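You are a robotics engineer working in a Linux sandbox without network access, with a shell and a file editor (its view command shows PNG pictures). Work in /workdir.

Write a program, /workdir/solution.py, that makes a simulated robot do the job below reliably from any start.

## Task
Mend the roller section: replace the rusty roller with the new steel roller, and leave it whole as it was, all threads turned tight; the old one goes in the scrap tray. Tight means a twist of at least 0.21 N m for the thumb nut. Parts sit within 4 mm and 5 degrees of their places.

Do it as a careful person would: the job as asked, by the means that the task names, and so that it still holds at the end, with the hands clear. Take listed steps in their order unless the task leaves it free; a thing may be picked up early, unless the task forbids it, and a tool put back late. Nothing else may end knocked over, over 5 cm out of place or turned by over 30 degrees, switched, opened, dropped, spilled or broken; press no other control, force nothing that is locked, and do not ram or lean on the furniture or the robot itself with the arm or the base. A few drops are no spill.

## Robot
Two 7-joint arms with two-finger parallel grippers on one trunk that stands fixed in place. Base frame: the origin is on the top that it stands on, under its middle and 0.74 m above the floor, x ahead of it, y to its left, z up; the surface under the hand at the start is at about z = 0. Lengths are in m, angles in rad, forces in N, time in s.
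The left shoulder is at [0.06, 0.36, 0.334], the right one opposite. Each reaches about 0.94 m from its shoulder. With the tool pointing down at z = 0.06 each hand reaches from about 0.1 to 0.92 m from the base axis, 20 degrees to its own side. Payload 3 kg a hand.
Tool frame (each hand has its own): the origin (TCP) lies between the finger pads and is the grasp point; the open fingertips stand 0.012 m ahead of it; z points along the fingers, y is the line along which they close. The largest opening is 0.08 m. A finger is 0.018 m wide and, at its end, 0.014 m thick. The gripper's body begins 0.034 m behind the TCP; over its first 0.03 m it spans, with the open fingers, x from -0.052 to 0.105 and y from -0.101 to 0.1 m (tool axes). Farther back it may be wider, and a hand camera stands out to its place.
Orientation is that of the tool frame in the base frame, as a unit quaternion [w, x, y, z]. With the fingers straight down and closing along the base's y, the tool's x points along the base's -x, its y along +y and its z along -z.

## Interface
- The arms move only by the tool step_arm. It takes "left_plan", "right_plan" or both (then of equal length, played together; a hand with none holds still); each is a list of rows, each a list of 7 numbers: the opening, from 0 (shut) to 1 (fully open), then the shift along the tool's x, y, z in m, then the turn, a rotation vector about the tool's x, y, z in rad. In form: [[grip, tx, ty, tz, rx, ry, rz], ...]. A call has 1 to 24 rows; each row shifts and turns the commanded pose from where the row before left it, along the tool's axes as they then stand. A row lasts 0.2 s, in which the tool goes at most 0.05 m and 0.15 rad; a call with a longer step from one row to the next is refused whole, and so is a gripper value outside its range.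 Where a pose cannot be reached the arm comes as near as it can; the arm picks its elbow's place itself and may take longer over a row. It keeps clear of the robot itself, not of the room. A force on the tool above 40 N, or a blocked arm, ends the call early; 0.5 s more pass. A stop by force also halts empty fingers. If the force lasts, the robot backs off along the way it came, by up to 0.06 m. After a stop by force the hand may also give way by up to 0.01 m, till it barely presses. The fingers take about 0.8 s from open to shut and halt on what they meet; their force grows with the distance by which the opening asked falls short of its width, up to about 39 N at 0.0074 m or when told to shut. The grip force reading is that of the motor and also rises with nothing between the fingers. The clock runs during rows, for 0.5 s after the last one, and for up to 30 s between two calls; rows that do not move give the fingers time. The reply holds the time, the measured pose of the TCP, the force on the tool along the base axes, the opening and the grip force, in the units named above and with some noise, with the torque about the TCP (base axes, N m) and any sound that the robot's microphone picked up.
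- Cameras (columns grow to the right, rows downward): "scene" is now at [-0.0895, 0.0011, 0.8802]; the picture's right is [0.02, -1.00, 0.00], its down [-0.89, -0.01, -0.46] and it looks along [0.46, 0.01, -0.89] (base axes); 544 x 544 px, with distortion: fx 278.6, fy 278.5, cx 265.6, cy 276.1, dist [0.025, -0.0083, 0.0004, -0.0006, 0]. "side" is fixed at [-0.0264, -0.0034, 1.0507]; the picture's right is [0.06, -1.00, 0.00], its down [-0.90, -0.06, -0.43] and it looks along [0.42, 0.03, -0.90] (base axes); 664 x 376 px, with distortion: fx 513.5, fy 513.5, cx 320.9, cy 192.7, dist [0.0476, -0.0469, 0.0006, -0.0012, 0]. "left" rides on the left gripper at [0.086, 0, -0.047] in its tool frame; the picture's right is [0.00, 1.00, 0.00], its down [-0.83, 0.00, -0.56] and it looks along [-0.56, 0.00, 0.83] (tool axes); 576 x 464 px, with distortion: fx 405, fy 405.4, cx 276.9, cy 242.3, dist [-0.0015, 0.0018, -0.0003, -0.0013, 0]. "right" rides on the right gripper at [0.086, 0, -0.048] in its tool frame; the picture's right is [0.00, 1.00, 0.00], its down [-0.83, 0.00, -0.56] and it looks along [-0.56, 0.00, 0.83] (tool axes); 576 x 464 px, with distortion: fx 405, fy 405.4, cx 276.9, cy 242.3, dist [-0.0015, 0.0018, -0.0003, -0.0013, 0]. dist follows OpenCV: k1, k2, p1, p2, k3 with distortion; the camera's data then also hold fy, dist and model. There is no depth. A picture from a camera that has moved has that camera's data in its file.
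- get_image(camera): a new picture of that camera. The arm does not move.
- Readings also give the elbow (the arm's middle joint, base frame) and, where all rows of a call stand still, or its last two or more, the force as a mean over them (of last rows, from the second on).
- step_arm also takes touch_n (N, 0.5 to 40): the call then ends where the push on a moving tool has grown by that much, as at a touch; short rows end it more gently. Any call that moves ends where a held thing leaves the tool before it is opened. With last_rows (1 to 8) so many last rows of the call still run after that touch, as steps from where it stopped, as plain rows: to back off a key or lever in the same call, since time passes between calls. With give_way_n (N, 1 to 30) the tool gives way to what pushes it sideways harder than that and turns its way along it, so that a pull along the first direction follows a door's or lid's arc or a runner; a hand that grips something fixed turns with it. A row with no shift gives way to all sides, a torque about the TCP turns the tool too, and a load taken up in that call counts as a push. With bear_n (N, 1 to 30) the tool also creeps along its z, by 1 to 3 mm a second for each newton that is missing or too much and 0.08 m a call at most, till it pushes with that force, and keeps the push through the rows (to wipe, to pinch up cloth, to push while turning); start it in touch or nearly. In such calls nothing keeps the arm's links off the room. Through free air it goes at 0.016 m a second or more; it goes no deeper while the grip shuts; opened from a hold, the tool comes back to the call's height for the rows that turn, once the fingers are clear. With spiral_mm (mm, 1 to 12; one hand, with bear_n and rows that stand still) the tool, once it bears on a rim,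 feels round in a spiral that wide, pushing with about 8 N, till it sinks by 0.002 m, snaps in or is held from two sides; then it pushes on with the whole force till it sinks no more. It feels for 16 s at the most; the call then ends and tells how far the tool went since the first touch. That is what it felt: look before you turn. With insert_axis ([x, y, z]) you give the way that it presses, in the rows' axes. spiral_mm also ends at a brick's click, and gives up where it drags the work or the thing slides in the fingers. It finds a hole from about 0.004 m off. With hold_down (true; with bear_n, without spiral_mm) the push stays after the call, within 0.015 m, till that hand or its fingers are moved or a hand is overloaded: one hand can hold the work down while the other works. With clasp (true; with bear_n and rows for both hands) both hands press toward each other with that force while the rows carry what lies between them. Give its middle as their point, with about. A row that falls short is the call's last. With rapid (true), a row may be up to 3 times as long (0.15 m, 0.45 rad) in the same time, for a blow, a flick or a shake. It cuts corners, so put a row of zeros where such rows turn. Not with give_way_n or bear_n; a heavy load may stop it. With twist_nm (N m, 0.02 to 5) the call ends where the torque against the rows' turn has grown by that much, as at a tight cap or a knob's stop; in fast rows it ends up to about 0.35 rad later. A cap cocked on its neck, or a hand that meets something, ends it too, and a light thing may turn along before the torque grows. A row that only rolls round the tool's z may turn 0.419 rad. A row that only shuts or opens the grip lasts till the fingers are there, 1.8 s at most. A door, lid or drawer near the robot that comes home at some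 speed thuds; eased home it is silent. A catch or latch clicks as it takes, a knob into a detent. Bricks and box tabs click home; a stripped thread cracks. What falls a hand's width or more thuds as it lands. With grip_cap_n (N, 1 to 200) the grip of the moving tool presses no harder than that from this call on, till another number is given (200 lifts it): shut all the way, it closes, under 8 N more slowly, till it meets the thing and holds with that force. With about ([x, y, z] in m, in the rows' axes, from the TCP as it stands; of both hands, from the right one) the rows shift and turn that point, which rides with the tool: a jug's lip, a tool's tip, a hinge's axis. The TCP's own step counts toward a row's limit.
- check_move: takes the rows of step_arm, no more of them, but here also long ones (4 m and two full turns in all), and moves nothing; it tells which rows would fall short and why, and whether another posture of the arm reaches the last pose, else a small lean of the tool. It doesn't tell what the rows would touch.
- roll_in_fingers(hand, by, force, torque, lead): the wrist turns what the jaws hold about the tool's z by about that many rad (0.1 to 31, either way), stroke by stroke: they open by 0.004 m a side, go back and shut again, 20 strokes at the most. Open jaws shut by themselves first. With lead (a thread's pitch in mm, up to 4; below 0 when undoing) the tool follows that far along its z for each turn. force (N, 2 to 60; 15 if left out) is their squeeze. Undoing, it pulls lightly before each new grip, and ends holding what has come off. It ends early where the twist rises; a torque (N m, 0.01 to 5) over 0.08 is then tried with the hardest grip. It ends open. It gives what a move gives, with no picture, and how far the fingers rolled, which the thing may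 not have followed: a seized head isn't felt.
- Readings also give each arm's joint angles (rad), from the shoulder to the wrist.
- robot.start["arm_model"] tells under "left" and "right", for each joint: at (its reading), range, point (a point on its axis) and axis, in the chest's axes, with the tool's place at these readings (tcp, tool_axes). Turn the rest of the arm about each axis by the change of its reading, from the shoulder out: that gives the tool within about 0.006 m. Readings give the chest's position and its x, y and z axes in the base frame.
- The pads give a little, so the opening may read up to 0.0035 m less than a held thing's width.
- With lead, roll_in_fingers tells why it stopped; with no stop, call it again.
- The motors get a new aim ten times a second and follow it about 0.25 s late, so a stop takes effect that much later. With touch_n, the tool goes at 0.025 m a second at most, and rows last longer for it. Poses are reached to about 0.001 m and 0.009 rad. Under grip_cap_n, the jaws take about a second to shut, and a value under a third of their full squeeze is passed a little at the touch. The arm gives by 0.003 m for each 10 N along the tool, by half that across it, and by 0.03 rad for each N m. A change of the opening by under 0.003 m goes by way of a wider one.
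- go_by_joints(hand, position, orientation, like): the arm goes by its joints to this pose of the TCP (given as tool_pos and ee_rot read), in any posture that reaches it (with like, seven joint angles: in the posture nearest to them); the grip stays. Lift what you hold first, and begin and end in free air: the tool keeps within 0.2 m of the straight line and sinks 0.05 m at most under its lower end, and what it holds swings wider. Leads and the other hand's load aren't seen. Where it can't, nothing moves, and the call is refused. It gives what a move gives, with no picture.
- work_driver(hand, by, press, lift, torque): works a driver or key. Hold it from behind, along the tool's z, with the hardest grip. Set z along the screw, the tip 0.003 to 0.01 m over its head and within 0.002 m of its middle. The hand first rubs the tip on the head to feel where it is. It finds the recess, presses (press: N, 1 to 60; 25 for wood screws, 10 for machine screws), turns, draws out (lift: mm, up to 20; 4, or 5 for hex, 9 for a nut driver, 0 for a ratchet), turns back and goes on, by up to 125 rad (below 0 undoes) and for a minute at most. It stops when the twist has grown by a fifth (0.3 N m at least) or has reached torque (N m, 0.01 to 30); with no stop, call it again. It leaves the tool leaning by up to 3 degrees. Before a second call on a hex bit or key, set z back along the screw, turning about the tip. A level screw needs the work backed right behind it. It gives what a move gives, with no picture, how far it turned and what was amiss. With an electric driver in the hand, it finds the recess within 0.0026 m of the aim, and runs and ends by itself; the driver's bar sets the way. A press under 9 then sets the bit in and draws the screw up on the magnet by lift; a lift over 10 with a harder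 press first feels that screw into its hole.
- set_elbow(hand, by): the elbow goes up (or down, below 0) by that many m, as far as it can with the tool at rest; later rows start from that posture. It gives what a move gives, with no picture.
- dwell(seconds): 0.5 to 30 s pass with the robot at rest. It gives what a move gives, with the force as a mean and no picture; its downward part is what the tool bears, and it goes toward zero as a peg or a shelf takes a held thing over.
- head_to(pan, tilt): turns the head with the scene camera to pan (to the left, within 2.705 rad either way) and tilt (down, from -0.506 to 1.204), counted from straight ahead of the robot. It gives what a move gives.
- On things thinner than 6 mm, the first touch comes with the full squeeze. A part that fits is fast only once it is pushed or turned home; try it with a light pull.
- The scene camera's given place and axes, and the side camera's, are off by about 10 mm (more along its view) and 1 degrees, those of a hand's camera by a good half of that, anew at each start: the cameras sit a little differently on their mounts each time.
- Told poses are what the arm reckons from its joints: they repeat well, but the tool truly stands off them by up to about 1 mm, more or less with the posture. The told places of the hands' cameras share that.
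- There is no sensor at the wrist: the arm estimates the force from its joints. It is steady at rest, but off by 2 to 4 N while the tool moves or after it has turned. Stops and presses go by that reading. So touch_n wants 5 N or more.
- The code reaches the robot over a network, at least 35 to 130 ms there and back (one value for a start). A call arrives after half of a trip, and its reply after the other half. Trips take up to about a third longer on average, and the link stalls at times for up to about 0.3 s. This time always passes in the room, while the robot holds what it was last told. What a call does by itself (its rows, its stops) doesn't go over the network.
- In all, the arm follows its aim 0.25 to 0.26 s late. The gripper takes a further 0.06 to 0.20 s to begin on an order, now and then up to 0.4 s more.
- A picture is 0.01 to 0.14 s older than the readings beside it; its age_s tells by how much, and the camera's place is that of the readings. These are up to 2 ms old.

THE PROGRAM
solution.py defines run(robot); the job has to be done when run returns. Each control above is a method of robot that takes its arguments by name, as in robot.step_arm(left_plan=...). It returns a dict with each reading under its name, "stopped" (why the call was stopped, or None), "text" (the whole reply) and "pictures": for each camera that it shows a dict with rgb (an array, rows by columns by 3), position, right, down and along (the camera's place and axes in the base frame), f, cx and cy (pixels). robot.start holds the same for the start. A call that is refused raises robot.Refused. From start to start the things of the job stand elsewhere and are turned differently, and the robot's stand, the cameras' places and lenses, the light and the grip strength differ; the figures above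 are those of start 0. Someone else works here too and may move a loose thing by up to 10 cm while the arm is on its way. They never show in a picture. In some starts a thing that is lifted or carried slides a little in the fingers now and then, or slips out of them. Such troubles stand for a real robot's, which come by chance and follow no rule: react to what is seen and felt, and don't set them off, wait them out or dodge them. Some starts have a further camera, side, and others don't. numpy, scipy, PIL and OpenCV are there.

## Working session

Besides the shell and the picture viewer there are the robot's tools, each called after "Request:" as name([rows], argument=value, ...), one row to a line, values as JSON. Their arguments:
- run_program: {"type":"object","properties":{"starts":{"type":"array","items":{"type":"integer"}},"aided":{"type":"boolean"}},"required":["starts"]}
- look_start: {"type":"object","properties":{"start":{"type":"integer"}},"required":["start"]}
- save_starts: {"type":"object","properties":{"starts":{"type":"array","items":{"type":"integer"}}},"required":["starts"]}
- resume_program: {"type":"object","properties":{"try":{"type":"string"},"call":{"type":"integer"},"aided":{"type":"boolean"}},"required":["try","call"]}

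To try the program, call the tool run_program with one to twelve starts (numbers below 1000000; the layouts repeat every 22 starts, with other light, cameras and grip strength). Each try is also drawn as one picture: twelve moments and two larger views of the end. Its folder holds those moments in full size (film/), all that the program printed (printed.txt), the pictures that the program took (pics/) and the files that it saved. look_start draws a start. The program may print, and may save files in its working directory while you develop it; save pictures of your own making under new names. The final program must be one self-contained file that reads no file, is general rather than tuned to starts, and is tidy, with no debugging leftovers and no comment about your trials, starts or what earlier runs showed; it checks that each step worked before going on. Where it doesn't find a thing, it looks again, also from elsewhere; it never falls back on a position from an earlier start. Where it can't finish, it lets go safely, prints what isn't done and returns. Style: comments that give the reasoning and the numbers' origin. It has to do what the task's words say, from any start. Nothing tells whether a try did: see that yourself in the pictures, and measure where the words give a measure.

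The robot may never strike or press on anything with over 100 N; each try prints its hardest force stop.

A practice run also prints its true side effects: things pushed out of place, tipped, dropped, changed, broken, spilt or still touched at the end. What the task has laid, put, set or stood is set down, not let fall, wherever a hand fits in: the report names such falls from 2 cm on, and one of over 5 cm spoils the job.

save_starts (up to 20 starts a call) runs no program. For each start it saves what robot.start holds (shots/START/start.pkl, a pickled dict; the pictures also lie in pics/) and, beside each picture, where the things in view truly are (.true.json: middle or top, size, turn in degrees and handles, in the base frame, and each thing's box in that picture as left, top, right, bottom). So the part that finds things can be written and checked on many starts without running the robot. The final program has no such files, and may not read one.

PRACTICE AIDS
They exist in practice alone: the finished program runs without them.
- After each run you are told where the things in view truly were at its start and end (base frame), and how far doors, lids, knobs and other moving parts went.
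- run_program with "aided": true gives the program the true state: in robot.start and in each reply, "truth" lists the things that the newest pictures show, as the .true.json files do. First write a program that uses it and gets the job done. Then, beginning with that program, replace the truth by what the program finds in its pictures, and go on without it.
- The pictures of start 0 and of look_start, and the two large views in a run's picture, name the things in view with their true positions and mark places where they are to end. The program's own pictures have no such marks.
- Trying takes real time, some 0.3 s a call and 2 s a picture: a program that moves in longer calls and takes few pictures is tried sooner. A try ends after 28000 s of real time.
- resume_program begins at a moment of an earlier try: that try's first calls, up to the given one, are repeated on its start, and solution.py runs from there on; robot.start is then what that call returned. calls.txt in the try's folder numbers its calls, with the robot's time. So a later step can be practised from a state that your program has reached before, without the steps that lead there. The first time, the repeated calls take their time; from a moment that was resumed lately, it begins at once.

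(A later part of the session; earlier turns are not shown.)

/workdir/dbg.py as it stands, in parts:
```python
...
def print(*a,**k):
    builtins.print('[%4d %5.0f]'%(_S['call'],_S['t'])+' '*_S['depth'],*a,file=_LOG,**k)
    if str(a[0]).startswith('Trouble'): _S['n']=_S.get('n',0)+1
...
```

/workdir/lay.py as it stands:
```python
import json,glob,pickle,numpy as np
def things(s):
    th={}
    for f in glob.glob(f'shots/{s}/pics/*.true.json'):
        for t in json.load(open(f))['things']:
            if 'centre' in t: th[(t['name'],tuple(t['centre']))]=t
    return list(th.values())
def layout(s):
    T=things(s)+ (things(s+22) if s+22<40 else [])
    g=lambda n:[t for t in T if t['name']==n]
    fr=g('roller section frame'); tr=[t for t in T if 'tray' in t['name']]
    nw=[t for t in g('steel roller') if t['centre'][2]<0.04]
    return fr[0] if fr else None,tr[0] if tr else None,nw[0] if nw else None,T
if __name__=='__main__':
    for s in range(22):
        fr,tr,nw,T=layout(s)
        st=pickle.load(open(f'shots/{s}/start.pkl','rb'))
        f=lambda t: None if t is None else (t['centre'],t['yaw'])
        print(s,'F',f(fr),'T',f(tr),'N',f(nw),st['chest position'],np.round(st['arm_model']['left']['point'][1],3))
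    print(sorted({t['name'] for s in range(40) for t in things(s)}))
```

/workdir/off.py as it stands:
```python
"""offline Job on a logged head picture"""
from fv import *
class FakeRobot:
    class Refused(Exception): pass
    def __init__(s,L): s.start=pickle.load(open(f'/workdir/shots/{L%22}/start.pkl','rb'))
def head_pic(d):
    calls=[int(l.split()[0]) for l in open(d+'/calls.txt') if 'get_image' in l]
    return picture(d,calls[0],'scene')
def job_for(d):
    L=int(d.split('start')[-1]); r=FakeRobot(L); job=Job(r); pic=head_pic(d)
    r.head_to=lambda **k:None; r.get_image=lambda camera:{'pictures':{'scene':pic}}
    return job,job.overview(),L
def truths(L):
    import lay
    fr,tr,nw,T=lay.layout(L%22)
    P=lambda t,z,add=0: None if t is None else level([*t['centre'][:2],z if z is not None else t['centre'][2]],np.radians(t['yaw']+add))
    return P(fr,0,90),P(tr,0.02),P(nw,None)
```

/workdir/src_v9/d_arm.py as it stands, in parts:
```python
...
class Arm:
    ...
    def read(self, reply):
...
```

```bash
cd /workdir; cat src/d_arm.py src/e_things.py
```

```text
# ======== The arms

class Trouble(Exception):
    """A step did not work. Looking again and repeating it may cure that."""


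class OutOfReach(Trouble):
    """The arm cannot get there, and has not moved."""


# A hand's pose has its z up and its x the way the camera looks: the tool frame turned over.
OVER = np.diag([-1.0, 1.0, -1.0])
FULL_OPENING = 0.08
# Joint readings, alike for both arms. Folded, the hand swings round high over the bench.
# Stowed, the arm leans away backwards, out of the head camera's view and the other arm's way.
FOLDED = np.array([-1.2, -0.35, 0.0, 2.15, 0.0, 1.34, -0.785])
STOWED = np.array([-2.75, 0.35, 0.0, 1.55, 0.0, 1.24, -0.785])
# Facing, the hands point at each other from 0.2 m apart, 0.42 m over the bench.
FACING = np.array([0.22, -0.32, -0.06, 2.58, 1.67, 1.43, 0.08])
TALL = 0.28  # the leaflet, the tallest thing on the bench, stands 0.27 m high
HIGH = 0.40  # go_by_joints may sink by 0.05 m, and must still pass over it
TIGHT = 0.32  # N m: half as much again as is asked for, since the arm only estimates its twist
# Distances from the shoulder between which an upright hand can work. Nearer than EASY the upper arm stands
# straight up, two of its axes fall in line, and the hand may wander as it turns.
NEAREST, EASY, FARTHEST = 0.33, 0.45, 0.78
# The wrist is 0.21 m over the hand's point. check_move has it meet the other arm at 0.2 m from that one's shoulder.
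WRIST, CROWDED = 0.21 * UP, 0.235


class Arm:
    """One arm, with its last readings."""

    def __init__(self, robot, side):
        self.robot, self.side = robot, side
        self.sign = 1 if side == 'left' else -1
        self.model = robot.start['arm_model'][side]
        self.chest = np.array(robot.start['chest position'])
        self.shoulder = self.chest + self.model['point'][1]
        self.read(robot.start)
        self.opening = min(self.gap, FULL_OPENING)
        self.mount = np.zeros(6)
        self.in_camera = compose(inverse(View(robot.start['pictures'][side], self.mount).told), self.pose)

    def read(self, reply):
        w, x, y, z = reply[self.side + '_ee_rot']
        self.pose = pose_of(reply[self.side + '_tool_pos'], Rotation.from_quat([x, y, z, w]).as_matrix() @ OVER)
        self.gap = reply[self.side + '_finger_gap']
        self.joints = np.array(reply[self.side + '_joint angles'])
        # The last joint tells which whole turn the yaw is in.
        rough = self.bearing(self.pose) + self.sign * self.joints[6]
        self.pose[5] = rough + wrap(self.pose[5] - rough)

    def bearing(self, place):
        return np.arctan2(place[1] - self.shoulder[1], place[0] - self.shoulder[0])

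    def easy_yaw(self, place):
        """The yaw at which the wrist is in the middle of its range of 2.86 rad either way."""
        return self.bearing(place) + self.sign * np.mean(self.model['range'][6])

    def wound(self, pose):
        """The same pose, in that whole turn of its yaw which the wrist can take."""
        easy = self.easy_yaw(pose)
        return np.r_[pose[:5], easy + wrap(pose[5] - easy)]

    def facing(self, pose, askew=0.0):
        """Of the two yaws along a long thing, or askew to it, the one that has the camera on the shoulder's side."""
        bearing = self.bearing(pose)
        return bearing + wrap(pose[5] + askew - bearing, np.pi)

    def strain(self, place):
        """How far the place lies out of easy reach."""
        span = apart(place, self.shoulder)
        return abs(span - np.clip(span, NEAREST, FARTHEST)) + 0.2 * np.maximum(EASY - span, 0)

    def cramped(self, place):
        return apart(place, self.shoulder) < NEAREST

    def twisted(self):
        """True if the upper arm has rolled over in passing the upright. The shoulder then soon meets its ends."""
        return abs(self.joints[2]) > 1.2

    def retreat(self, place):
        """The shift that would take a wrist at this place clear of the other arm's shoulder."""
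        away = (place[:3] - self.shoulder * [1, -1, 1]) * FLAT
        return away * max(CROWDED / np.linalg.norm(away) - 1, 0)

    def awkward(self, pose):
        """The strain of a hand's pose. It is the wrist that counts, so leaning helps at the limits."""
        wrist = point(pose, WRIST)
        return self.strain(wrist) + np.linalg.norm(self.retreat(wrist)) + 0.05 * np.hypot(*pose[3:5])

    def effort(self, pose):
        """Of poses that are otherwise as easy, the one with the wrist less wound up is the better."""
        return self.awkward(pose) + 0.005 * abs(wrap(pose[5] - self.easy_yaw(pose)))

    def drawn_in(self, pose):
        """The nearest pose that is in reach even from high up, where the reach is 3 cm shorter."""
        return moved(pose, -max(apart(pose, self.shoulder) - FARTHEST + 0.03, 0) * heading(self.bearing(pose)))

    def rows(self, way, step, rate):
        """Rows for step_arm that pass through these poses, each at most step long and turning by at most rate."""
        rows, last = [], self.pose
        for start, goal in zip([self.pose] + way, way):
            change = goal - start
            count = int(max(np.linalg.norm(change[:3]) / step, np.linalg.norm(change[3:]) / rate)) + 1
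            for k in range(1, count + 1):
                pose = start + change * k / count
                tool = rotation(last) @ OVER
                twist = Rotation.from_matrix(tool.T @ rotation(pose) @ OVER).as_rotvec()
                rows.append([self.opening / FULL_OPENING, *((pose[:3] - last[:3]) @ tool), *twist])
                last = pose
        return rows

    def play(self, rows, **stops):
        """Returns why the arm stopped early, or None."""
        for k in range(0, len(rows), 24):
            reply = self.robot.step_arm(**{self.side + '_plan': np.array(rows[k:k + 24], float).tolist()}, **stops)
            self.read(reply)
            if reply['stopped']:
                return reply['stopped']

    def reaches(self, way):
        rows = self.rows([self.wound(pose) for pose in way], 1.0, 2.0)
        try:
            reply = self.robot.check_move(**{self.side + '_plan': np.array(rows, float).tolist()})
        except self.robot.Refused:
            return False
        return 'fall short' not in reply['text']

    def go(self, *way, step=0.04, rate=0.14):
        """Moves through free air, a little under the limits of 0.05 m and 0.15 rad for a row."""
        way = [self.wound(pose) for pose in way]
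        stopped = self.play(self.rows(way, step, rate))
        if stopped:
            raise Trouble(f'the {self.side} arm {stopped}')
        if np.linalg.norm(self.pose[:3] - way[-1][:3]) > 0.01:
            raise Trouble(f'the {self.side} arm fell short')

    def shift(self, by):
        """Moves straight, whichever way the hand points."""
        if stopped := self.play(self.rows([moved(self.pose, by)], 0.01, 0.1)):
            raise Trouble(f'the {self.side} arm {stopped}')

    def settle(self, pose):
        """Friction in the joints leaves the hand up to 1 mm and 0.009 rad off: take that out."""
        self.go(pose, step=0.02)
        for _ in range(5):
            miss = self.wound(pose) - self.pose
            if abs(miss[:3]).max() < 0.0003 and abs(miss[5]) < 0.0025:
                break
            self.go(pose)

    def feel(self, pose, force, step=0.004):
        """Moves slowly toward the pose. True if the hand met something on the way.

        The force is only estimated from the joints, so a stop counts once it repeats at the same place.
        """
        last = np.full(3, np.inf)
        while stopped := self.play(self.rows([self.wound(pose)], step, 0.1), touch_n=force):
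            if 'left the tool' in stopped:
                raise Trouble('the part slipped out of the fingers')
            if np.linalg.norm(self.pose[:3] - last) < 0.0015:
                return True
            last = self.pose[:3]
        return False

    def jaws(self, opening):
        self.opening = opening
        self.play([[opening / FULL_OPENING, 0, 0, 0, 0, 0, 0]] * 2)

    def spin(self, opening, yaw, rise=0.0):
        """Sets the jaws, then turns the hand about its own axis, for which a row may take 0.419 rad."""
        self.opening, by = opening, yaw - self.pose[5]
        count, grip = int(abs(by) / 0.41) + 1, opening / FULL_OPENING
        rows = [[grip, 0, 0, 0, 0, 0, 0]] + [[grip, 0, 0, -rise / count, 0, 0, -by / count]] * count
        if stopped := self.play(rows):
            raise Trouble(f'the {self.side} arm {stopped}')

    def tighten(self, by):
        """Rolls the nut between the fingers on by that angle at most. Returns the angle, and whether it got tight."""
        reply = self.robot.roll_in_fingers(hand=self.side, by=by, force=30, torque=TIGHT, lead=1000 * PITCH)
        self.read(reply)
        self.opening = self.gap
        stopped = reply['stopped'] or ''
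        if 'force on the tool' in stopped or 'nothing' in stopped:
            raise Trouble(f'the nut does not turn: {stopped}')
        return reply['fingers rolled'], 'torque asked' in stopped

    def swing(self, joints):
        """Goes to these joint readings, in steps short enough for go_by_joints to accept."""
        start = self.joints
        count = int(abs(joints[0] - start[0]) / 1.25) + 1
        for k in range(1, count + 1):
            posture = start + (joints - start) * k / count
            axes, shift = np.eye(3), np.zeros(3)
            for pivot, axis, angle in zip(self.model['point'], self.model['axis'], posture - self.model['at']):
                joint = turn(np.array(axis) / np.linalg.norm(axis) * angle)
                shift, axes = shift + axes @ (pivot - joint @ pivot), axes @ joint
            x, y, z, w = Rotation.from_matrix(axes @ np.transpose(self.model['tool_axes'])).as_quat()
            place = axes @ self.model['tcp'] + shift + self.chest
            self.read(self.robot.go_by_joints(hand=self.side, position=place.tolist(),
                                              orientation=[w, x, y, z], like=posture.tolist()))

    def rise(self):
        """Straight up and in to where swing may begin. It need not get there exactly."""
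        bearing = self.bearing(self.pose)
        high = level(self.shoulder * FLAT + EASY * heading(bearing) + HIGH * UP, bearing)
        clear = self.drawn_in(at_height(self.pose, max(self.pose[2], TALL + 0.02)))
        self.play(self.rows([clear, high], 0.045, 0.14))

    def face(self, place):
        self.swing(np.r_[np.clip(-self.sign * self.bearing(place), -1.2, 1.2), FOLDED[1:]])

    def stow(self):
        self.swing(FOLDED)
        self.swing(STOWED)

    def look(self):
        """A picture from this hand. Its camera's axes also tell the hand's pose, to one more digit."""
        view = View(self.robot.get_image(camera=self.side)['pictures'][self.side], self.mount)
        view.hand = compose(view.told, self.in_camera)
        fingers = [Part(box([0, side * (self.gap / 2 + 0.016), 0.011], [0.026, 0.03, 0.05])) for side in (-1, 1)]
        view.hidden_by.append((fingers, view.hand))
        return view



# ======== The things of the job

# Heights of the hand's point on its way.
LOW = 0.065  # the hand's body still passes 2 cm over the studs, and a load has under 5 cm to fall
CARRY = 0.115  # a held roller passes 12 mm over the studs


class Thing:
    """Something on the bench, and where it was last seen."""

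    def __init__(self, name, parts, size, seat=None, holds=(), above=0.0,
                 peek=(0, 0), good=0.65, turns=2, spare=0.0):
        self.name, self.parts, self.size = name, parts, np.array(size)
        self.seat = seat  # its pose in the frame's axes, once the section is whole
        self.above = above  # the hand's height over its middle
        self.holds = [self.hold(along) for along in holds]  # best first
        self.peek = peek  # how far back and inward of its goal the camera sees past it, when it is held
        self.good = good  # the share of its outline that must fit a picture
        self.spare = spare  # how far from its middle it can be held without drooping
        self.turns = turns  # in how many ways round it may be seated
        self.pose = None
        self.handled = False  # once it has been in the fingers, it may lie anywhere and in any way
        self.round = size[0] == size[1]
        # 5 or 7 mm to spare on each side, which still lets a finger in between two rollers.
        self.opening = size[1] + (0.01 if self.round else 0.014)
        # The hand's height over the frame with this load, which then passes the studs by 8 mm or more.
        self.carry = 0.103 if self.round else CARRY

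    def hold(self, along, across=0.0):
        """A pose of the hand in the thing's own axes."""
        return level([along, across, self.above], 0)

    def spare_holds(self):
        """Holds for a tight place, which serve only to carry it into the open."""
        if not self.round:
            alongs = self.spare * np.array([0, 0.3, -0.3, 0.65, -0.65, 1, -1])
            return [self.hold(along, across) for along in alongs for across in (0, 0.004, -0.004)]
        # The hand leans, so that its camera or its body passes over what is in the way.
        # At 0.45 rad its fingertips are still 2 mm over the bench.
        return [compose(np.r_[0, 0, 0, 0, lean, 0], level([along, 0, 0.011], 0))
                for along in (0, 0.005, -0.005) for lean in (0.33, 0.45, 0.2, 0.1, -0.33)]

    def presses(self):
        """Holds with the shut fingertips 2 mm over its top."""
        z = self.size[1 if on_edge(self.pose) else 2] / 2 + 0.014
        alongs, acrosses = sorted(self.spine(0.6)[::2, 0], key=abs), (0,) if self.round else (0, 0.008, -0.008)
        return [level([along, across, z], yaw) for along in alongs for across in acrosses for yaw in (0, np.pi / 2)]

    def hand_at(self, hold, yaw):
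        """The hand's pose for this hold. It stays upright where the thing slopes."""
        slope = self.pose[4] * np.cos(self.pose[5] - yaw)
        return moved(compose(level(self.pose[:3], yaw), hold), -slope * hold[0] * UP)

    def gap_to(self, places):
        """How far these places lie outside its plan."""
        out = (abs((places - self.pose[:3]) @ about_z(self.pose[5])) - self.size / 2)[..., :2]
        return np.linalg.norm(np.maximum(out, 0), axis=-1)

    def piece_gaps(self, places):
        """For each solid piece: how far these places lie outside its plan, and the height of its top."""
        axes = about_z(self.pose[5])
        x, y, _ = np.moveaxis(places @ axes, -1, 0)
        for corners in (point(self.pose, part.corners) @ axes for part in self.parts if part.planes is not None):
            low, high = corners.min(axis=0), corners.max(axis=0)
            yield np.hypot(x - x.clip(low[0], high[0]), y - y.clip(low[1], high[1])), high[2]

    def top(self):
        return self.pose[2] + self.size[2] / 2

    def spine(self, share=1.0):
        """Points along its length, in its own axes."""
        return np.linspace(-0.5, 0.5, 9)[:, None] * self.size * [share, 0, 0]

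    def seats(self):
        return [compose(self.seat, level(np.zeros(3), angle)) for angle in all_round(self.turns)]

    def slack(self, shift, tilt, yaw):
        """For fit: a roller's roll does not show."""
        return np.r_[np.ones(3) * shift, 0 if self.size[1] == self.size[2] else tilt, tilt, yaw]

    def tumbles(self):
        """Ways to lie after a fall, other than flat: the middle's height, roll, pitch and yaw."""
        if self.round:
            return [(NUT_RADIUS, np.pi / 2, 0, yaw) for yaw in all_round(8)]
        # One end lies on the bench and the other on the frame, or else a keeper lies on its narrow side.
        length, width, height = self.size
        slopes = [((height + length * abs(pitch)) / 2, 0, pitch, 0) for pitch in (0.3, -0.3, 0.15, -0.15)]
        return slopes if width == height else slopes + [(width / 2, np.pi / 2, 0, 0)]


def make_nut(stud):
    # 5 mm past the middle the camera sees the bore. The fingertips, 12 mm under the hand's point,
    # cover the wheel and stay 4 mm over the keeper and the rollers.
    return Thing('thumb nut', nut_parts(), [2 * NUT_RADIUS, 2 * NUT_RADIUS, NUT_HEIGHT],
                 seat=level(stud + NUT_Z * UP, 0), holds=[0.005], above=0.009, good=0.6, turns=8)


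def make_keeper(stud):
    # 7 mm past the middle the camera sees the stud's hole, and the fingers still fit between two rollers.
    # Its long edges alone make up to 0.79 of a close outline, and fit anywhere along it.
    # It goes back the same way round as it was.
    return Thing('keeper', keeper_parts(), KEEPER, seat=level(stud + KEEPER_Z * UP, 0),
                 holds=[0.007], above=0.008, peek=(0, 0.04), good=0.83, turns=1, spare=0.12)


def make_roller(name, channels):
    # 35 mm or more short of the middle, the camera sees the near end. Held over 60 mm short, a roller droops.
    return Thing(name, roller_parts(channels=channels), [2 * STUB_END, 2 * ROLLER_RADIUS, 2 * ROLLER_RADIUS],
                 holds=[-0.035, -0.05], above=0.005, peek=(0.045, 0), spare=0.05)
```

```bash
cd /workdir; cat lg.sh; cat dbg.py; ls runs | tail -20; cat t48.py
```

```text
#!/bin/bash
# lg.sh run start from to [width]
awk -v a=$3 -v b=$4 '{n=substr($0,2,4)+0} n>=a&&n<=b' /workdir/runs/$1_start$2/log.txt | sed -E 's/ +/ /g; s/the force on the tool changed by as m/touch/; s/0\.([0-9]{3})[0-9]/.\1/g' | cut -c1-${5:-170}

# ================= development shim (not part of the final program) =================
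import builtins, pickle, time, traceback, inspect
_LOG=open('log.txt','w',buffering=1)
np.set_printoptions(precision=4,suppress=True,linewidth=200)
_S=dict(call=0,t=0,truth=[],depth=0,shot=None,fits=[],job=None)
class _Abort(BaseException): pass
_LIMIT=dict(troubles=12,t=2600,step=600)
def print(*a,**k):
    builtins.print('[%4d %5.0f]'%(_S['call'],_S['t'])+' '*_S['depth'],*a,file=_LOG,**k)
    if str(a[0]).startswith('Trouble'): _S['n']=_S.get('n',0)+1
class _Proxy:
    def __init__(s,r): s._r=r; s.start=r.start; s.Refused=r.Refused
    def __getattr__(s,n):
        f=getattr(s._r,n)
        def g(**k):
            if _S.get('n',0)>=_LIMIT['troubles'] or _S['t']>_LIMIT['t'] or _S['t']-_S.get('t0',0)>_LIMIT['step']: raise _Abort()
            _S['call']+=1
            try: rep=f(**k)
            except s.Refused as e:
                print('REFUSED',n,str(e)[:200]); raise
            _S['t']=rep.get('t',_S['t'])
            if n=='get_image': _S['truth']=rep.get('truth',[]); _S['shot']=(_S['call'],k['camera'])
            if n=='roll_in_fingers': print('  roll',k['by'].__round__(1),rep['fingers rolled'],rep['strokes'],(rep['stopped'] or '')[:60],'z %.4f'%rep[k['hand']+'_tool_pos'][2])
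            if n=='step_arm':
                side='left' if 'left_plan' in k else 'right'; _S['rep']=(side,rep)
                if rep['stopped']: print('  stop:',rep['stopped'].split(':',1)[-1][:38],'z %.4f'%rep[side+'_tool_pos'][2],'F',rep[side+'_wrist_force'],'grip',rep[side+'_finger_gap'],rep[side+'_finger_force'])
            for l in rep.get('text','').split('\n'):
                if 'sound' in l or 'heard' in l or (n=='step_arm' and ('short' in l or 'reach' in l)): print('  SAYS',l[:160])
            return rep
        return g
_NAMES={'new roller':'steel roller','keeper':'yellow keeper bar','frame':'roller section frame'}
def _err(name,pose):
    T=[t for t in _S['truth'] if t['name']==_NAMES.get(name,name) and 'centre' in t]
    if not T: return ''
    t=min(T,key=lambda t:np.linalg.norm(np.array(t['centre'])-pose[:3])); c=np.array(t['centre'])*([1,1,0] if name=='frame' else 1)
    dy=0 if name=='thumb nut' else np.degrees(wrap(pose[5]-np.radians(t['yaw']+(90 if name in('frame','keeper') else 0)),np.pi))
    return 'ERR %s %.1f tilt %s'%(((pose[:3]-c)*1000).round(1),dy,t['tilt'])
_fit=fit
def fit(views,parts,pose,slack,mount=None,mount_slack=None,reaches=REACHES):
    out=_fit(views,parts,pose,slack,mount,mount_slack,reaches)
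    per=''
    if len(views)==1 and out[2]>=_S.get('best',0):
        _,px,n,w=outline(views[0],parts,out[0]); m=edge_offsets(views[0],parts,px,n,w,2)
        per=' '.join('%d:%d/%d'%(i,(abs(m[w==i])<1.5).sum(),(w==i).sum()) for i in np.unique(w))
    if out[2]>=_S.get('best',0): _S['per']=per; _S['best']=out[2]
    job=_S['job']; names=[i for i,t in enumerate(job.things) if t.parts is parts]
    _S['fits'].append(dict(by=inspect.stack(0)[2].function,shot=_S['shot'],thing=names,guess=np.array(pose),slack=np.array(slack),out=out,truth=_S['truth'],mount=job.arm.mount if job.arm else None,side=job.arm.side if job.arm else None,
        gap=job.arm.gap if job.arm else None,poses=[t.pose for t in job.things],held=job.things.index(job.held) if job.held else None,in_hand=job.in_hand,in_camera=job.arm.in_camera if job.arm else None,idle=getattr(job,'idle',())))
    return out
def _wrap(name,after=None,quiet=False):
    f=getattr(Job,name)
    def g(self,*a,**k):
        lab=' '.join(getattr(x,'name',getattr(x,'side','')) for x in a).strip()
        if not quiet: print(name,lab,self.arm.side if self.arm else '-')
        if name in('survey','take_off','scrap','put_on'): _S['t0']=_S['t']
        _S['depth']+=1; _S['best']=0
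        try: r=f(self,*a,**k)
        finally: _S['depth']-=1
        if after and not (name=='measure' and inspect.stack(0)[1].function in ('best_fit','<listcomp>')): print(' '+name,lab,after(self,r,*a))
        return r
    g.__name__=name; setattr(Job,name,g)
for _n in ('survey','take_off','scrap','put_on','unscrew','screw_on','draw_out','overview','recover','park','turn_over','drag'): _wrap(_n)
_wrap('ways_out',lambda s,r,t:'%d %s'%(len(r),np.round(r[:2],3).tolist()),True)
_wrap('best_fit',lambda s,r,v,t,*a:'%.2f %s %s'%(r[0],r[1],_err(t.name,r[1]) if r[0] else ''),True)
_wrap('measure',lambda s,r,v,t,g:'%.2f %s d %s %s | %s'%(r[0],r[1],((r[1]-g)*1000).round(1),_err(t.name,r[1]),_S['per'][:70]),True)
_wrap('calibrate',lambda s,r,a:'share %.2f mount %s frame %s %s'%(_S['fits'][-1]['out'][2],a.mount,s.frame.pose,_err('frame',s.frame.pose)),True)
_wrap('check_hold',lambda s,r:'%s %s %.2f %s %s | %s'%(s.held.name,r,_S['best'],(s.in_hand*1000).round(1),_err(s.held.name,compose(s.arm.pose,s.in_hand)),_S['per']),True)
_wrap('head_matches',lambda s,r,v,t:' ; '.join('%s %s'%(p[[0,1,5]].round(2),_err(t.name,p)) for p in r[:2]),True)
_wrap('grasp',lambda s,r,t,*h:'%s in %s gap %.4f F %s q %s'%(s.arm.pose,s.in_hand.round(3),s.arm.gap,_S['rep'][1][s.arm.side+'_finger_force'],s.arm.joints.round(1)),True)
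_wrap('free_spots',lambda s,r,t:'%s room %.3f'%(r[0][[0,1,5]],s.room(r[0][None,:3])[0]) if r else 'none',True)
_wrap('seat',lambda s,r,t:'off %s q %s'%((compose(inverse(compose(s.frame.pose,t.seat)),t.pose)[:3]*1000).round(1),s.arm.joints.round(1)),True)
_wrap('confirm',lambda s,r,t:'off %s'%((compose(inverse(compose(s.frame.pose,t.seat)),t.pose)[:5]*1000).round(1)),True)
_tw=Arm.twisted
def _tw2(self):
    r=_tw(self)
    if r and not _S['job'].held: print('  twisted',self.side,self.joints.round(1))
    return r
Arm.twisted=_tw2
_go=Arm.feel
def _feel2(self,pose,force,step=0.004):
    if force==10: print('  wary leg',self.side,pose.round(2))
    return _go(self,pose,force,step)
Arm.feel=_feel2
_reaches=Arm.reaches
def _reaches2(self,way):
    r=_reaches(self,way)
    if not r: print('  unreachable',self.side,way[-1].round(3))
    return r
Arm.reaches=_reaches2
_init=Job.__init__
def _init2(self,robot): _S['job']=self; _init(self,robot)
Job.__init__=_init2
_run=run
def run(robot):
    t0=time.process_time()
    try: _run(_Proxy(robot))
    except _Abort: print('Not done: ABORT')
    except Exception: print(traceback.format_exc()); builtins.print('CRASH')
    print('END cpu %.0f'%(time.process_time()-t0))
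    pickle.dump(_S['fits'],open('fits.pkl','wb'))
    L=open('log.txt').read().split('\n')
    builtins.print('\n'.join(l[:110] for l in L if 'Trouble' in l and 'forced' not in l or 'Not done' in l or 'END' in l)[-700:])
043_start320
043_start321
043_start323
043_start325
043_start327
043_start329
044_start323
045_start323
046_start330
046_start331
046_start334
046_start335
046_start337
046_start339
046_start341
046_start342
046_start344
046_start346
046_start347
046_start350
from off import *
import lay
for L in range(22):
    job=Job(FakeRobot(L)); fr,tr,nw=truths(L); fr[5]=wrap(fr[5],np.pi)
    seat=point(fr,[SLOTS[1],0,0]); f=lambda p:'-' if p is None else '%.2f/%.2f'%tuple(apart(p,a.shoulder) for a in job.arms)
    print(L,'seat',f(seat),'tray',f(tr),'new',f(nw),'studs',[f(p) for p in point(fr,STUDS)])
```

```bash
cd /workdir; for s in 347 341 342 334; do echo "#### $s"; ./lg.sh 046 $s 0 3000 200 | grep -v unreach | grep -n -i -E "===|trouble|park|fetch|pick" | head -60; done
```

```text
#### 347
17:[ 128 275] park left
27:[ 187 398] park left
37:[ 216 440] park left
47:[ 249 488] park left
66:[ 319 621] park right
73:[ 348 665] park right
80:[ 377 707] park right
87:[ 406 750] park right
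91:[ 413 767] Trouble: the new roller cannot be brought into the hand.
98:[ 431 812] park right
105:[ 455 850] park right
112:[ 484 894] park right
120:[ 504 949] park right
124:[ 511 966] Trouble: the new roller cannot be brought into the hand.
130:[ 544 1023] park right
137:[ 573 1066] park right
144:[ 602 1109] park right
151:[ 631 1153] park right
155:[ 638 1170] Trouble: the new roller cannot be brought into the hand.
161:[ 659 1197] park right
168:[ 688 1240] park right
175:[ 712 1279] park right
182:[ 736 1318] park right
186:[ 743 1335] Trouble: the new roller cannot be brought into the hand.
192:[ 771 1386] park right
199:[ 799 1429] park right
206:[ 825 1470] park right
213:[ 854 1514] park right
217:[ 861 1531] Trouble: the new roller cannot be brought into the hand.
223:[ 877 1554] park right
230:[ 903 1595] park right
237:[ 932 1638] park right
245:[ 961 1699] park right
249:[ 968 1716] Trouble: the new roller cannot be brought into the hand.
#### 341
17:[ 123 259] park left
27:[ 184 377] park left
37:[ 213 418] park left
47:[ 241 459] park left
74:[ 329 603] park right
83:[ 358 647] Trouble: the new roller is stuck.
89:[ 379 673] park right
92:[ 381 680] Trouble: the right arm stopped in row 8 (right hand): the held thing left the tool; the commanded pose is now the measured one.
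98:[ 414 733] park right
105:[ 443 775] park right
113:[ 472 842] park right
121:[ 501 905] park right
125:[ 508 920] Trouble: the new roller cannot be brought into the hand.
131:[ 532 949] park right
138:[ 556 987] park right
145:[ 577 1024] park right
152:[ 606 1066] park right
156:[ 613 1083] Trouble: the new roller cannot be brought into the hand.
162:[ 643 1135] park right
169:[ 672 1179] park right
176:[ 701 1221] park right
183:[ 730 1263] park right
186:[ 732 1270] Trouble: the right arm stopped in row 8 (right hand): the held thing left the tool; the commanded pose is now the measured one.
192:[ 746 1290] park right
199:[ 775 1332] park right
206:[ 804 1375] park right
213:[ 831 1415] park right
217:[ 838 1432] Trouble: the new roller cannot be brought into the hand.
#### 342
17:[ 127 277] park right
27:[ 188 398] park right
38:[ 223 449] park right
48:[ 251 493] park right
57:[ 279 540] park right
78:[ 367 686] park left
85:[ 395 730] park left
92:[ 424 772] park left
99:[ 453 814] park left
103:[ 460 830] Trouble: the new roller cannot be brought into the hand.
109:[ 474 851] park left
116:[ 499 890] park left
123:[ 524 928] park left
130:[ 552 971] park left
134:[ 559 986] Trouble: the new roller cannot be brought into the hand.
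140:[ 590 1036] park left
147:[ 617 1077] park left
154:[ 646 1120] park left
161:[ 675 1163] park left
165:[ 682 1178] Trouble: the new roller cannot be brought into the hand.
171:[ 706 1208] park left
178:[ 735 1251] park left
185:[ 759 1290] park left
192:[ 788 1332] park left
196:[ 795 1349] Trouble: the new roller cannot be brought into the hand.
202:[ 823 1396] park left
209:[ 847 1439] park left
216:[ 875 1481] park left
223:[ 904 1523] park left
227:[ 911 1540] Trouble: the new roller cannot be brought into the hand.
233:[ 935 1569] park left
240:[ 959 1608] park left
247:[ 983 1646] park left
254:[1012 1689] park left
258:[1019 1706] Trouble: the new roller cannot be brought into the hand.
#### 334
19:[ 133 275] park right
29:[ 194 398] park right
39:[ 222 444] park right
49:[ 255 491] park right
60:[ 292 554] park right
69:[ 500 682] Trouble: the rusty roller is no longer where it was.
80:[ 784 830] park right
90:[1002 979] park right
100:[1215 1120] park right
110:[1427 1260] park right
114:[1434 1276] Trouble: the rusty roller cannot be brought into the hand.
```

```bash
cd /workdir; export OMP_NUM_THREADS=1; python t48.py; ./lg.sh 046 341 241 420 200 | grep -v unreach; echo; ./lg.sh 046 334 255 800 200 | grep -v unreach
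```

```text
0 seat 0.44/0.45 tray 0.71/0.21 new 0.21/0.74 studs ['0.56/0.41', '0.36/0.56']
1 seat 0.43/0.38 tray 0.75/0.21 new 0.16/0.67 studs ['0.55/0.30', '0.36/0.49']
2 seat 0.41/0.35 tray 0.75/0.21 new 0.29/0.71 studs ['0.53/0.28', '0.31/0.47']
3 seat 0.34/0.48 tray 0.56/0.33 new 0.30/0.80 studs ['0.45/0.41', '0.27/0.60']
4 seat 0.30/0.52 tray - new 0.21/0.81 studs ['0.41/0.44', '0.23/0.63']
5 seat 0.41/0.51 tray 0.66/0.23 new 0.26/0.76 studs ['0.51/0.43', '0.40/0.63']
6 seat 0.45/0.42 tray 0.75/0.21 new 0.21/0.65 studs ['0.56/0.37', '0.38/0.54']
7 seat 0.45/0.35 tray 0.75/0.20 new 0.28/0.69 studs ['0.57/0.30', '0.35/0.46']
8 seat 0.42/0.41 tray 0.75/0.20 new 0.34/0.78 studs ['0.54/0.36', '0.32/0.52']
9 seat 0.34/0.47 tray 0.66/0.23 new 0.29/0.80 studs ['0.45/0.40', '0.27/0.59']
10 seat 0.37/0.44 tray 0.66/0.23 new 0.33/0.76 studs ['0.49/0.36', '0.30/0.56']
11 seat 0.54/0.31 tray 0.85/0.23 new 0.25/0.51 studs ['0.66/0.26', '0.47/0.42']
12 seat 0.30/0.55 tray 0.56/0.28 new 0.37/0.89 studs ['0.42/0.48', '0.25/0.66']
13 seat 0.39/0.50 tray - new 0.16/0.71 studs ['0.51/0.44', '0.35/0.62']
14 seat 0.46/0.45 tray 0.75/0.21 new 0.16/0.66 studs ['0.57/0.40', '0.40/0.57']
15 seat 0.54/0.33 tray 0.85/0.23 new 0.22/0.55 studs ['0.66/0.30', '0.46/0.44']
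16 seat 0.36/0.42 tray 0.66/0.23 new 0.37/0.71 studs ['0.48/0.34', '0.28/0.54']
17 seat 0.53/0.29 tray 0.85/0.23 new 0.24/0.51 studs ['0.65/0.25', '0.44/0.40']
18 seat 0.44/0.40 tray 0.75/0.20 new 0.22/0.68 studs ['0.56/0.33', '0.38/0.52']
19 seat 0.33/0.44 tray - new 0.40/0.82 studs ['0.45/0.36', '0.24/0.56']
20 seat 0.38/0.49 tray - new 0.34/0.78 studs ['0.49/0.42', '0.34/0.61']
21 seat 0.49/0.45 tray 0.75/0.21 new 0.21/0.53 studs ['0.60/0.40', '0.43/0.56']
[ 241 459] check_hold keeper True 0.95 [-7.3 -0.4 -7.5 0.1 4.3 0.2] ERR [-0.8 -0.7 -0.3] 0.4 tilt 0 | 0:180/186 4:18/21
[ 241 459] park left
[ 241 459] free_spots keeper [0.34 0.185 1.0621] room 0.042
[ 245 473] stop: touch z .015 F [0.8, 1.4, 1.0] grip .021 32.9
[ 246 474] stop: touch z .015 F [-1.0, 0.8, 0.6] grip .021 32.9
[ 251 486] twisted left [ 1.5 -1. -1.3 2.8 -1.1 1.2 -0.9]
[ 251 486] twisted left [ 1.5 -1. -1.3 2.8 -1.1 1.2 -0.9]
[ 256 496] measure keeper 1.00 [ .339 .184 .007 -.000 -.001 1.0601] d [-0.6 -0.2 -0.5 -0.1 -5.5 -3.4] ERR [-0.4 0.5 0.6] -0.3 tilt 0 | 0:148/148 2:8/8 4:8/8
[ 256 496] scrap rusty roller left
[ 259 502] measure rusty roller 1.00 [ .271 -0.14 .044 .001 -.006 1.4586] d [ 0.3 -0.5 -0.6 -0. -6.7 2.9] ERR [-0.6 -1. -0.6] 0.6 tilt 0 | 0:67/67 1:13/13 2:66/66 3:14/14
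[ 262 507] measure rusty roller 1.00 [ .271 -.139 .044 .001 .001 1.4544] d [-0.1 0.8 0.5 -0. 7.9 -4.2] ERR [-0.7 -0.2 -0.1] 0.3 tilt 0 | 0:75/75 1:36/36 2:75/75 4:7/7
[ 276 519] grasp rusty roller [ 0.276 -.104 .050 .001 -.001 -1.6812] in [ 0.035 -0. -0.005 0. 0.001 3.142] gap .039 F 33.7 q [ 0.8 0.5 0.3 2.3 -0.4 0.4 -0.3]
[ 281 527] check_hold rusty roller True 0.98 [ 35.2 -0.5 -5.1 0. -2.2 3136.2] ERR [-0.2 -0.1 0.3] 0.2 tilt 9 | 0:60/60 1:55/55 2:60/60 4:63/68
[ 282 527] measure scrap tray 0.71 [ .264 -.466 .019 0. .000 1.5684] d [ 0.3 -0.8 0.4 0. 0.2 0.1] ERR [-0.6 -1.8 -0.2] -0.1 tilt 0 | 0:93/131
[ 285 535] stop: touch z .029 F [2.7, 0.3, -2.6] grip .039 32.9
[ 286 536] stop: touch z .029 F [-2.4, 0.4, -3.7] grip .039 33.6
[ 287 537] stop: touch z .029 F [0.1, -0.2, -2.7] grip .039 33.4
[ 290 540] wary leg left [ 0.27 -0.42 0.06 -0.13 -0.1 -1.57]
[ 291 541] wary leg left [ 0.25 -0.37 0.18 -0.13 -0.1 -1.57]
[ 293 548] wary leg left [ 0.32 -0.36 0.18 -0.06 -0.05 -2.35]
[ 294 551] wary leg left [ 0.27 -0.36 0.18 0. 0. -3.14]
[ 295 555] wary leg left [ 0.27 -0.36 0.18 0. 0. -3.14]
[ 296 555] wary leg left [ 0.27 -0.36 0.18 0. 0. -3.14]
[ 298 556] measure rusty roller 0.93 [ .266 -.457 .024 .125 .008 1.5634] d [ 1.7 -1.8 -3.2 -0. -96.5 -5.6] ERR [ 0.3 -1.7 0.7] -0.4 tilt 11 | 0:61/61 1:12/13 2:61/61 4:13/19
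[ 298 556] put_on new roller left
[ 310 584] measure new roller 0.88 [ .174 .139 0.028 -0. .007 1.4776] d [ 0. -0.1 -0.2 -0. -0.4 -0.3] ERR [-1.2 -0.5 -0. ] -0.3 tilt 0 | 0:55/61 1:9/10 2:61/61 3:14/17 4:1/1 5:8/15
[ 313 588] measure new roller 0.92 [ 0.175 .139 0.028 -0. .000 1.4776] d [ 0.2 0.4 0.1 -0. -6.9 -0. ] ERR [-1. -0.1 0. ] -0.3 tilt 0 | 0:69/70 2:69/71 3:37/37 5:34/47
[ 327 600] grasp new roller [ .171 .105 .033 .000 -.002 1.476 ] in [ 0.035 0. -0.005 -0. 0. -0. ] gap .039 F 32.7 q [ 1.2 0.4 0.1 2.4 -0.1 0.3 -0. ]
[ 329 603] park right
[ 329 603] free_spots new roller [0.355 0.365 1.0819] room 0.175
[ 333 617] stop: touch z .026 F [1.0, -0.8, -4.2] grip .039 33.2
[ 334 618] stop: touch z .026 F [0.1, 0.3, -0.2] grip .039 32.7
[ 339 625] measure new roller 0.82 [ .355 .365 .019 -.005 .002 1.0767] d [-0.9 0.6 -1.8 -0. 10.5 -2.8] ERR [-0.9 -0.2 -0.6] -0.3 tilt 0 | 0:37/67 1:14/14 2:67/67 3:13/13 4:7/9 5:8/12
[ 342 630] measure new roller 0.94 [ .355 .365 .020 -.005 -.000 1.0768] d [ 0.4 0.1 0.8 0. -2.6 0.2] ERR [-0.5 -0.1 0.2] -0.3 tilt 0 | 0:69/69 2:67/69 3:37/37 5:39/50
[ 356 643] grasp new roller [ .339 .335 0.025 -.004 -.006 1.075 ] in [ 0.035 0. -0.005 0. -0. -0. ] gap .039 F 32.8 q [ 1.2 1.1 0. 1.2 -0.1 0.9 0.1]
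[ 357 645] stop: touch z .052 F [-1.5, -1.8, 8.7] grip 0.0 24.4
[ 358 647] stop: touch z .052 F [-1.2, 0.1, 0.3] grip 0.0 23.9
[ 358 647] Trouble: the new roller is stuck.
[ 358 647] recover right
[ 360 650] put_on new roller right
[ 363 654] measure new roller 0.87 [ .354 .368 .019 -0. .009 1.0763] d [-1.5 2.7 -0.5 -0. 10.1 -0.6] ERR [-0.9 -0.4 -0.2] 0.7 tilt 11 | 0:54/67 1:14/14 2:66/67 3:12/13 4:7/9 5:8/12
[ 366 660] measure new roller 0.95 [ .354 .368 .019 -0. .002 1.0712] d [ 0.3 -0. -0.1 -0. -7.2 -5.1] ERR [-0.6 -0.4 -0.4] 0.4 tilt 11 | 0:70/70 2:68/70 3:37/37 5:38/47
[ 377 671] grasp new roller [ .337 .337 .024 -.004 -.004 1.0706] in [ 0.035 -0. -0.005 0. 0.003 -0. ] gap .039 F 32.8 q [ 1.2 1.1 0.1 1.2 -0.1 0.9 0.2]
[ 379 673] park right
[ 379 673] free_spots new roller [0.355 0.365 1.0705] room 0.175
[ 381 680] stop: the held thing left the tool; the com z .114 F [-1.0, -0.7, -0.6] grip 0.0 25.9
[ 381 680] Trouble: the right arm stopped in row 8 (right hand): the held thing left the tool; the commanded pose is now the measured one.
[ 381 680] recover right
[ 388 696] put_on new roller -
[ 395 712] measure new roller 0.87 [ .351 .364 .019 -0. .012 1.0492] d [ -3.1 -4.4 -0.2 -0. 9.5 -22. ] ERR [-0.7 0.2 -0.2] 0.1 tilt 11 | 0:60/67 1:14/14 2:67/67 3:12/13 4:3/9 5:9/12
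[ 398 718] measure new roller 0.90 [ .351 0.364 .020 -0. .000 1.0426] d [ 0.2 -0.2 0.5 -0. -11.2 -6.6] ERR [-0.5 0. 0.3] -0.3 tilt 11 | 0:69/69 2:65/69 3:37/37 5:37/56
[ 412 730] grasp new roller [ .333 .333 0.024 -.000 -.004 1.0445] in [ 0.035 0. -0.005 -0. 0.001 -0. ] gap .039 F 33.2 q [ 1.3 1.1 -0.2 1.2 0.2 0.9 0.1]
[ 414 733] park right
[ 414 733] free_spots new roller [0.355 0.365 1.0455] room 0.175
[ 418 746] stop: touch z .024 F [-0.1, -0.1, -2.9] grip .039 33.0
[ 419 747] stop: touch z .024 F [-0.2, 0.1, -2.7] grip .039 33.3

[ 255 491] check_hold keeper True 1.00 [-6.8 -0. -9.1 0. 4.2 1.3] ERR [ 1. -0.3 0.3] 0.0 tilt 0 | 0:186/186 4:8/8
[ 255 491] park right
[ 255 491] free_spots keeper [ 0.4 -0.31 1.3356] room 0.042
[ 260 508] stop: touch z .016 F [-0.6, -1.9, 1.8] grip .021 44.8
[ 261 509] stop: touch z .015 F [0.5, 1.1, -2.3] grip .021 45.0
[ 266 516] measure keeper 1.00 [ .399 -.310 .005 .008 -.008 1.3337] d [-0.8 -0.9 -0.9 11.3 -9.6 -3. ] ERR [-0.9 0.2 -1.1] 0.4 tilt 0 | 0:194/194 2:8/8 4:8/8 6:8/8
[ 266 516] scrap rusty roller right
[ 268 522] twisted right [-0.4 -0.5 1.7 2.3 0.7 0.9 0.6]
[ 268 522] twisted right [-0.4 -0.5 1.7 2.3 0.7 0.9 0.6]
[ 273 533] measure rusty roller 1.00 [.240 .124 .044 .000 .003 1.726 ] d [ 1.3 0.5 -0.3 -0. 3.5 0.5] ERR [ 1.2 0.9 -0.2] -0.1 tilt 0 | 0:68/68 1:14/14 2:67/67 3:14/14
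[ 276 538] measure rusty roller 1.00 [.239 .124 .044 .000 .002 1.7291] d [-0.4 -0.6 0.2 0. -0.8 3.1] ERR [ 0.8 0.2 -0.1] 0.1 tilt 0 | 0:62/62 2:62/62 3:38/38 5:5/5
[ 290 550] grasp rusty roller [ .245 .090 .049 -.000 -.002 1.7265] in [ 0.035 0. -0.005 -0. 0.003 0. ] gap .039 F 45.1 q [ 1. 0.4 0.2 2.4 -0.2 0.3 -0.4]
[ 292 554] park right
[ 292 554] free_spots rusty roller [ 0.475 -0.4 .941] room 0.106
[ 297 570] stop: touch z .024 F [-0.6, -0.4, -1.3] grip .039 45.0
[ 298 571] stop: touch z .024 F [-0.5, 2.2, -3.2] grip .039 44.9
[ 312 603] measure rusty roller 0.92 [ .476 -.399 .019 .001 .001 .942] d [ 1.2 -0.2 -0.7 0. 4.1 -0.4] ERR [ 1.6 0.1 -0.8] -0.0 tilt 0 | 0:56/58 1:11/11 2:59/60 3:13/13 4:6/12 5:7/9
[ 348 603] drag rusty roller left
[ 348 603] ways_out rusty roller 9 [[-0.024, 0.018, 0.0], [-0.03, -0.005, 0.0]]
[ 497 677] measure rusty roller 0.96 [ .476 -.400 .019 .001 .001 .946] d [-0.4 -0.2 0.2 0. 0.1 4.5] ERR [ 1.1 -0.1 -0.6] 0.2 tilt 0 | 0:67/68 1:14/14 2:68/68 3:14/14 4:10/12 5:9/11
[ 500 682] measure rusty roller 0.62 [ .471 -0.397 .020 .001 -.002 .944] d [-4.3 3. 0.8 -0. -4. -2.5] ERR [30.9 42. 0.2] 0.1 tilt 10 | 0:83/83 2:83/83 3:0/42 5:0/23
[ 500 682] Trouble: the rusty roller is no longer where it was.
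[ 500 682] recover right
[ 502 685] scrap rusty roller right
[ 513 710] measure rusty roller 0.55 [ .471 -.400 .018 .001 -0.005 .943] d [-4.5 -0.1 -1.2 -0. -6.5 -3.5] ERR [30.6 38.9 -1.7] 0.0 tilt 10 | 0:48/59 1:0/11 2:44/61 3:9/13 4:0/12 5:3/9
[ 513 710] best_fit rusty roller 0.94 [ .442 -.439 .018 0. -.002 .943] ERR [ 1.5 -0.9 -1.6] 0.0 tilt 10
[ 516 719] measure rusty roller 0.96 [ .441 -.439 .019 0. .000 .940] d [-0.7 0.6 1.2 0. 2.8 -3. ] ERR [ 0.9 -0.3 -0.5] -0.1 tilt 10 | 0:57/57 1:9/9 2:17/17 3:13/13 4:10/12 5:7/8
[ 597 719] drag rusty roller left
[ 597 719] ways_out rusty roller 10 [[-0.005, 0.03, 0.0], [-0.024, 0.018, 0.0]]
[ 770 812] measure rusty roller 0.93 [ .441 -.439 .019 0. .002 .943] d [-0.5 0.2 0.3 0. 1.7 3.3] ERR [ 0.3 -0.2 -0.2] 0.1 tilt 10 | 0:68/68 1:14/14 2:68/68 3:14/14 4:7/12 5:9/11
[ 773 818] measure rusty roller 0.93 [ .440 -.439 .019 0. -.001 .944] d [-0.6 -0.2 0.1 0. -4.2 1.4] ERR [-0.3 -0.4 -0.1] 0.1 tilt 10 | 0:60/60 1:38/38 2:60/60 4:40/55
[ 782 827] grasp rusty roller [ .461 -0.411 0.025 .006 -.005 -2.1991] in [ 0.035 -0. -0.005 0. -0.002 3.142] gap .039 F 45.3 q [ 0.1 0.4 -0.2 2.7 0.4 0.1 1.8]
[ 784 830] park right
[ 784 830] free_spots rusty roller [ 0.475 -0.4 -2.1991] room 0.106
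[ 789 848] stop: touch z .025 F [0.9, -0.6, -3.3] grip .039 44.5
[ 790 849] stop: touch z .025 F [-0.5, 0.6, -2.0] grip .039 45.1
```

```bash
cd /workdir; cat runs/043_start325/printed.txt | head -20; python - <<'E'
import re
L=open('/workdir/runs/043_start325/calls.txt').read().split('\n')
print(len(L))
print('\n'.join(l[:220] for l in L[:3]))
E
```

```text
Trouble: the right arm fell short.
Trouble: the right arm fell short.
Trouble: the right arm fell short.
Trouble: the right arm fell short.
Trouble: the right arm fell short.
Trouble: the right arm fell short.
Trouble: the right arm fell short.
Not done: put on the new roller, put on the keeper, put on the keeper, put on the thumb nut, put on the thumb nut.
358
1 1.9 s step_arm
2 4.3 s go_by_joints
3 6.7 s go_by_joints
```

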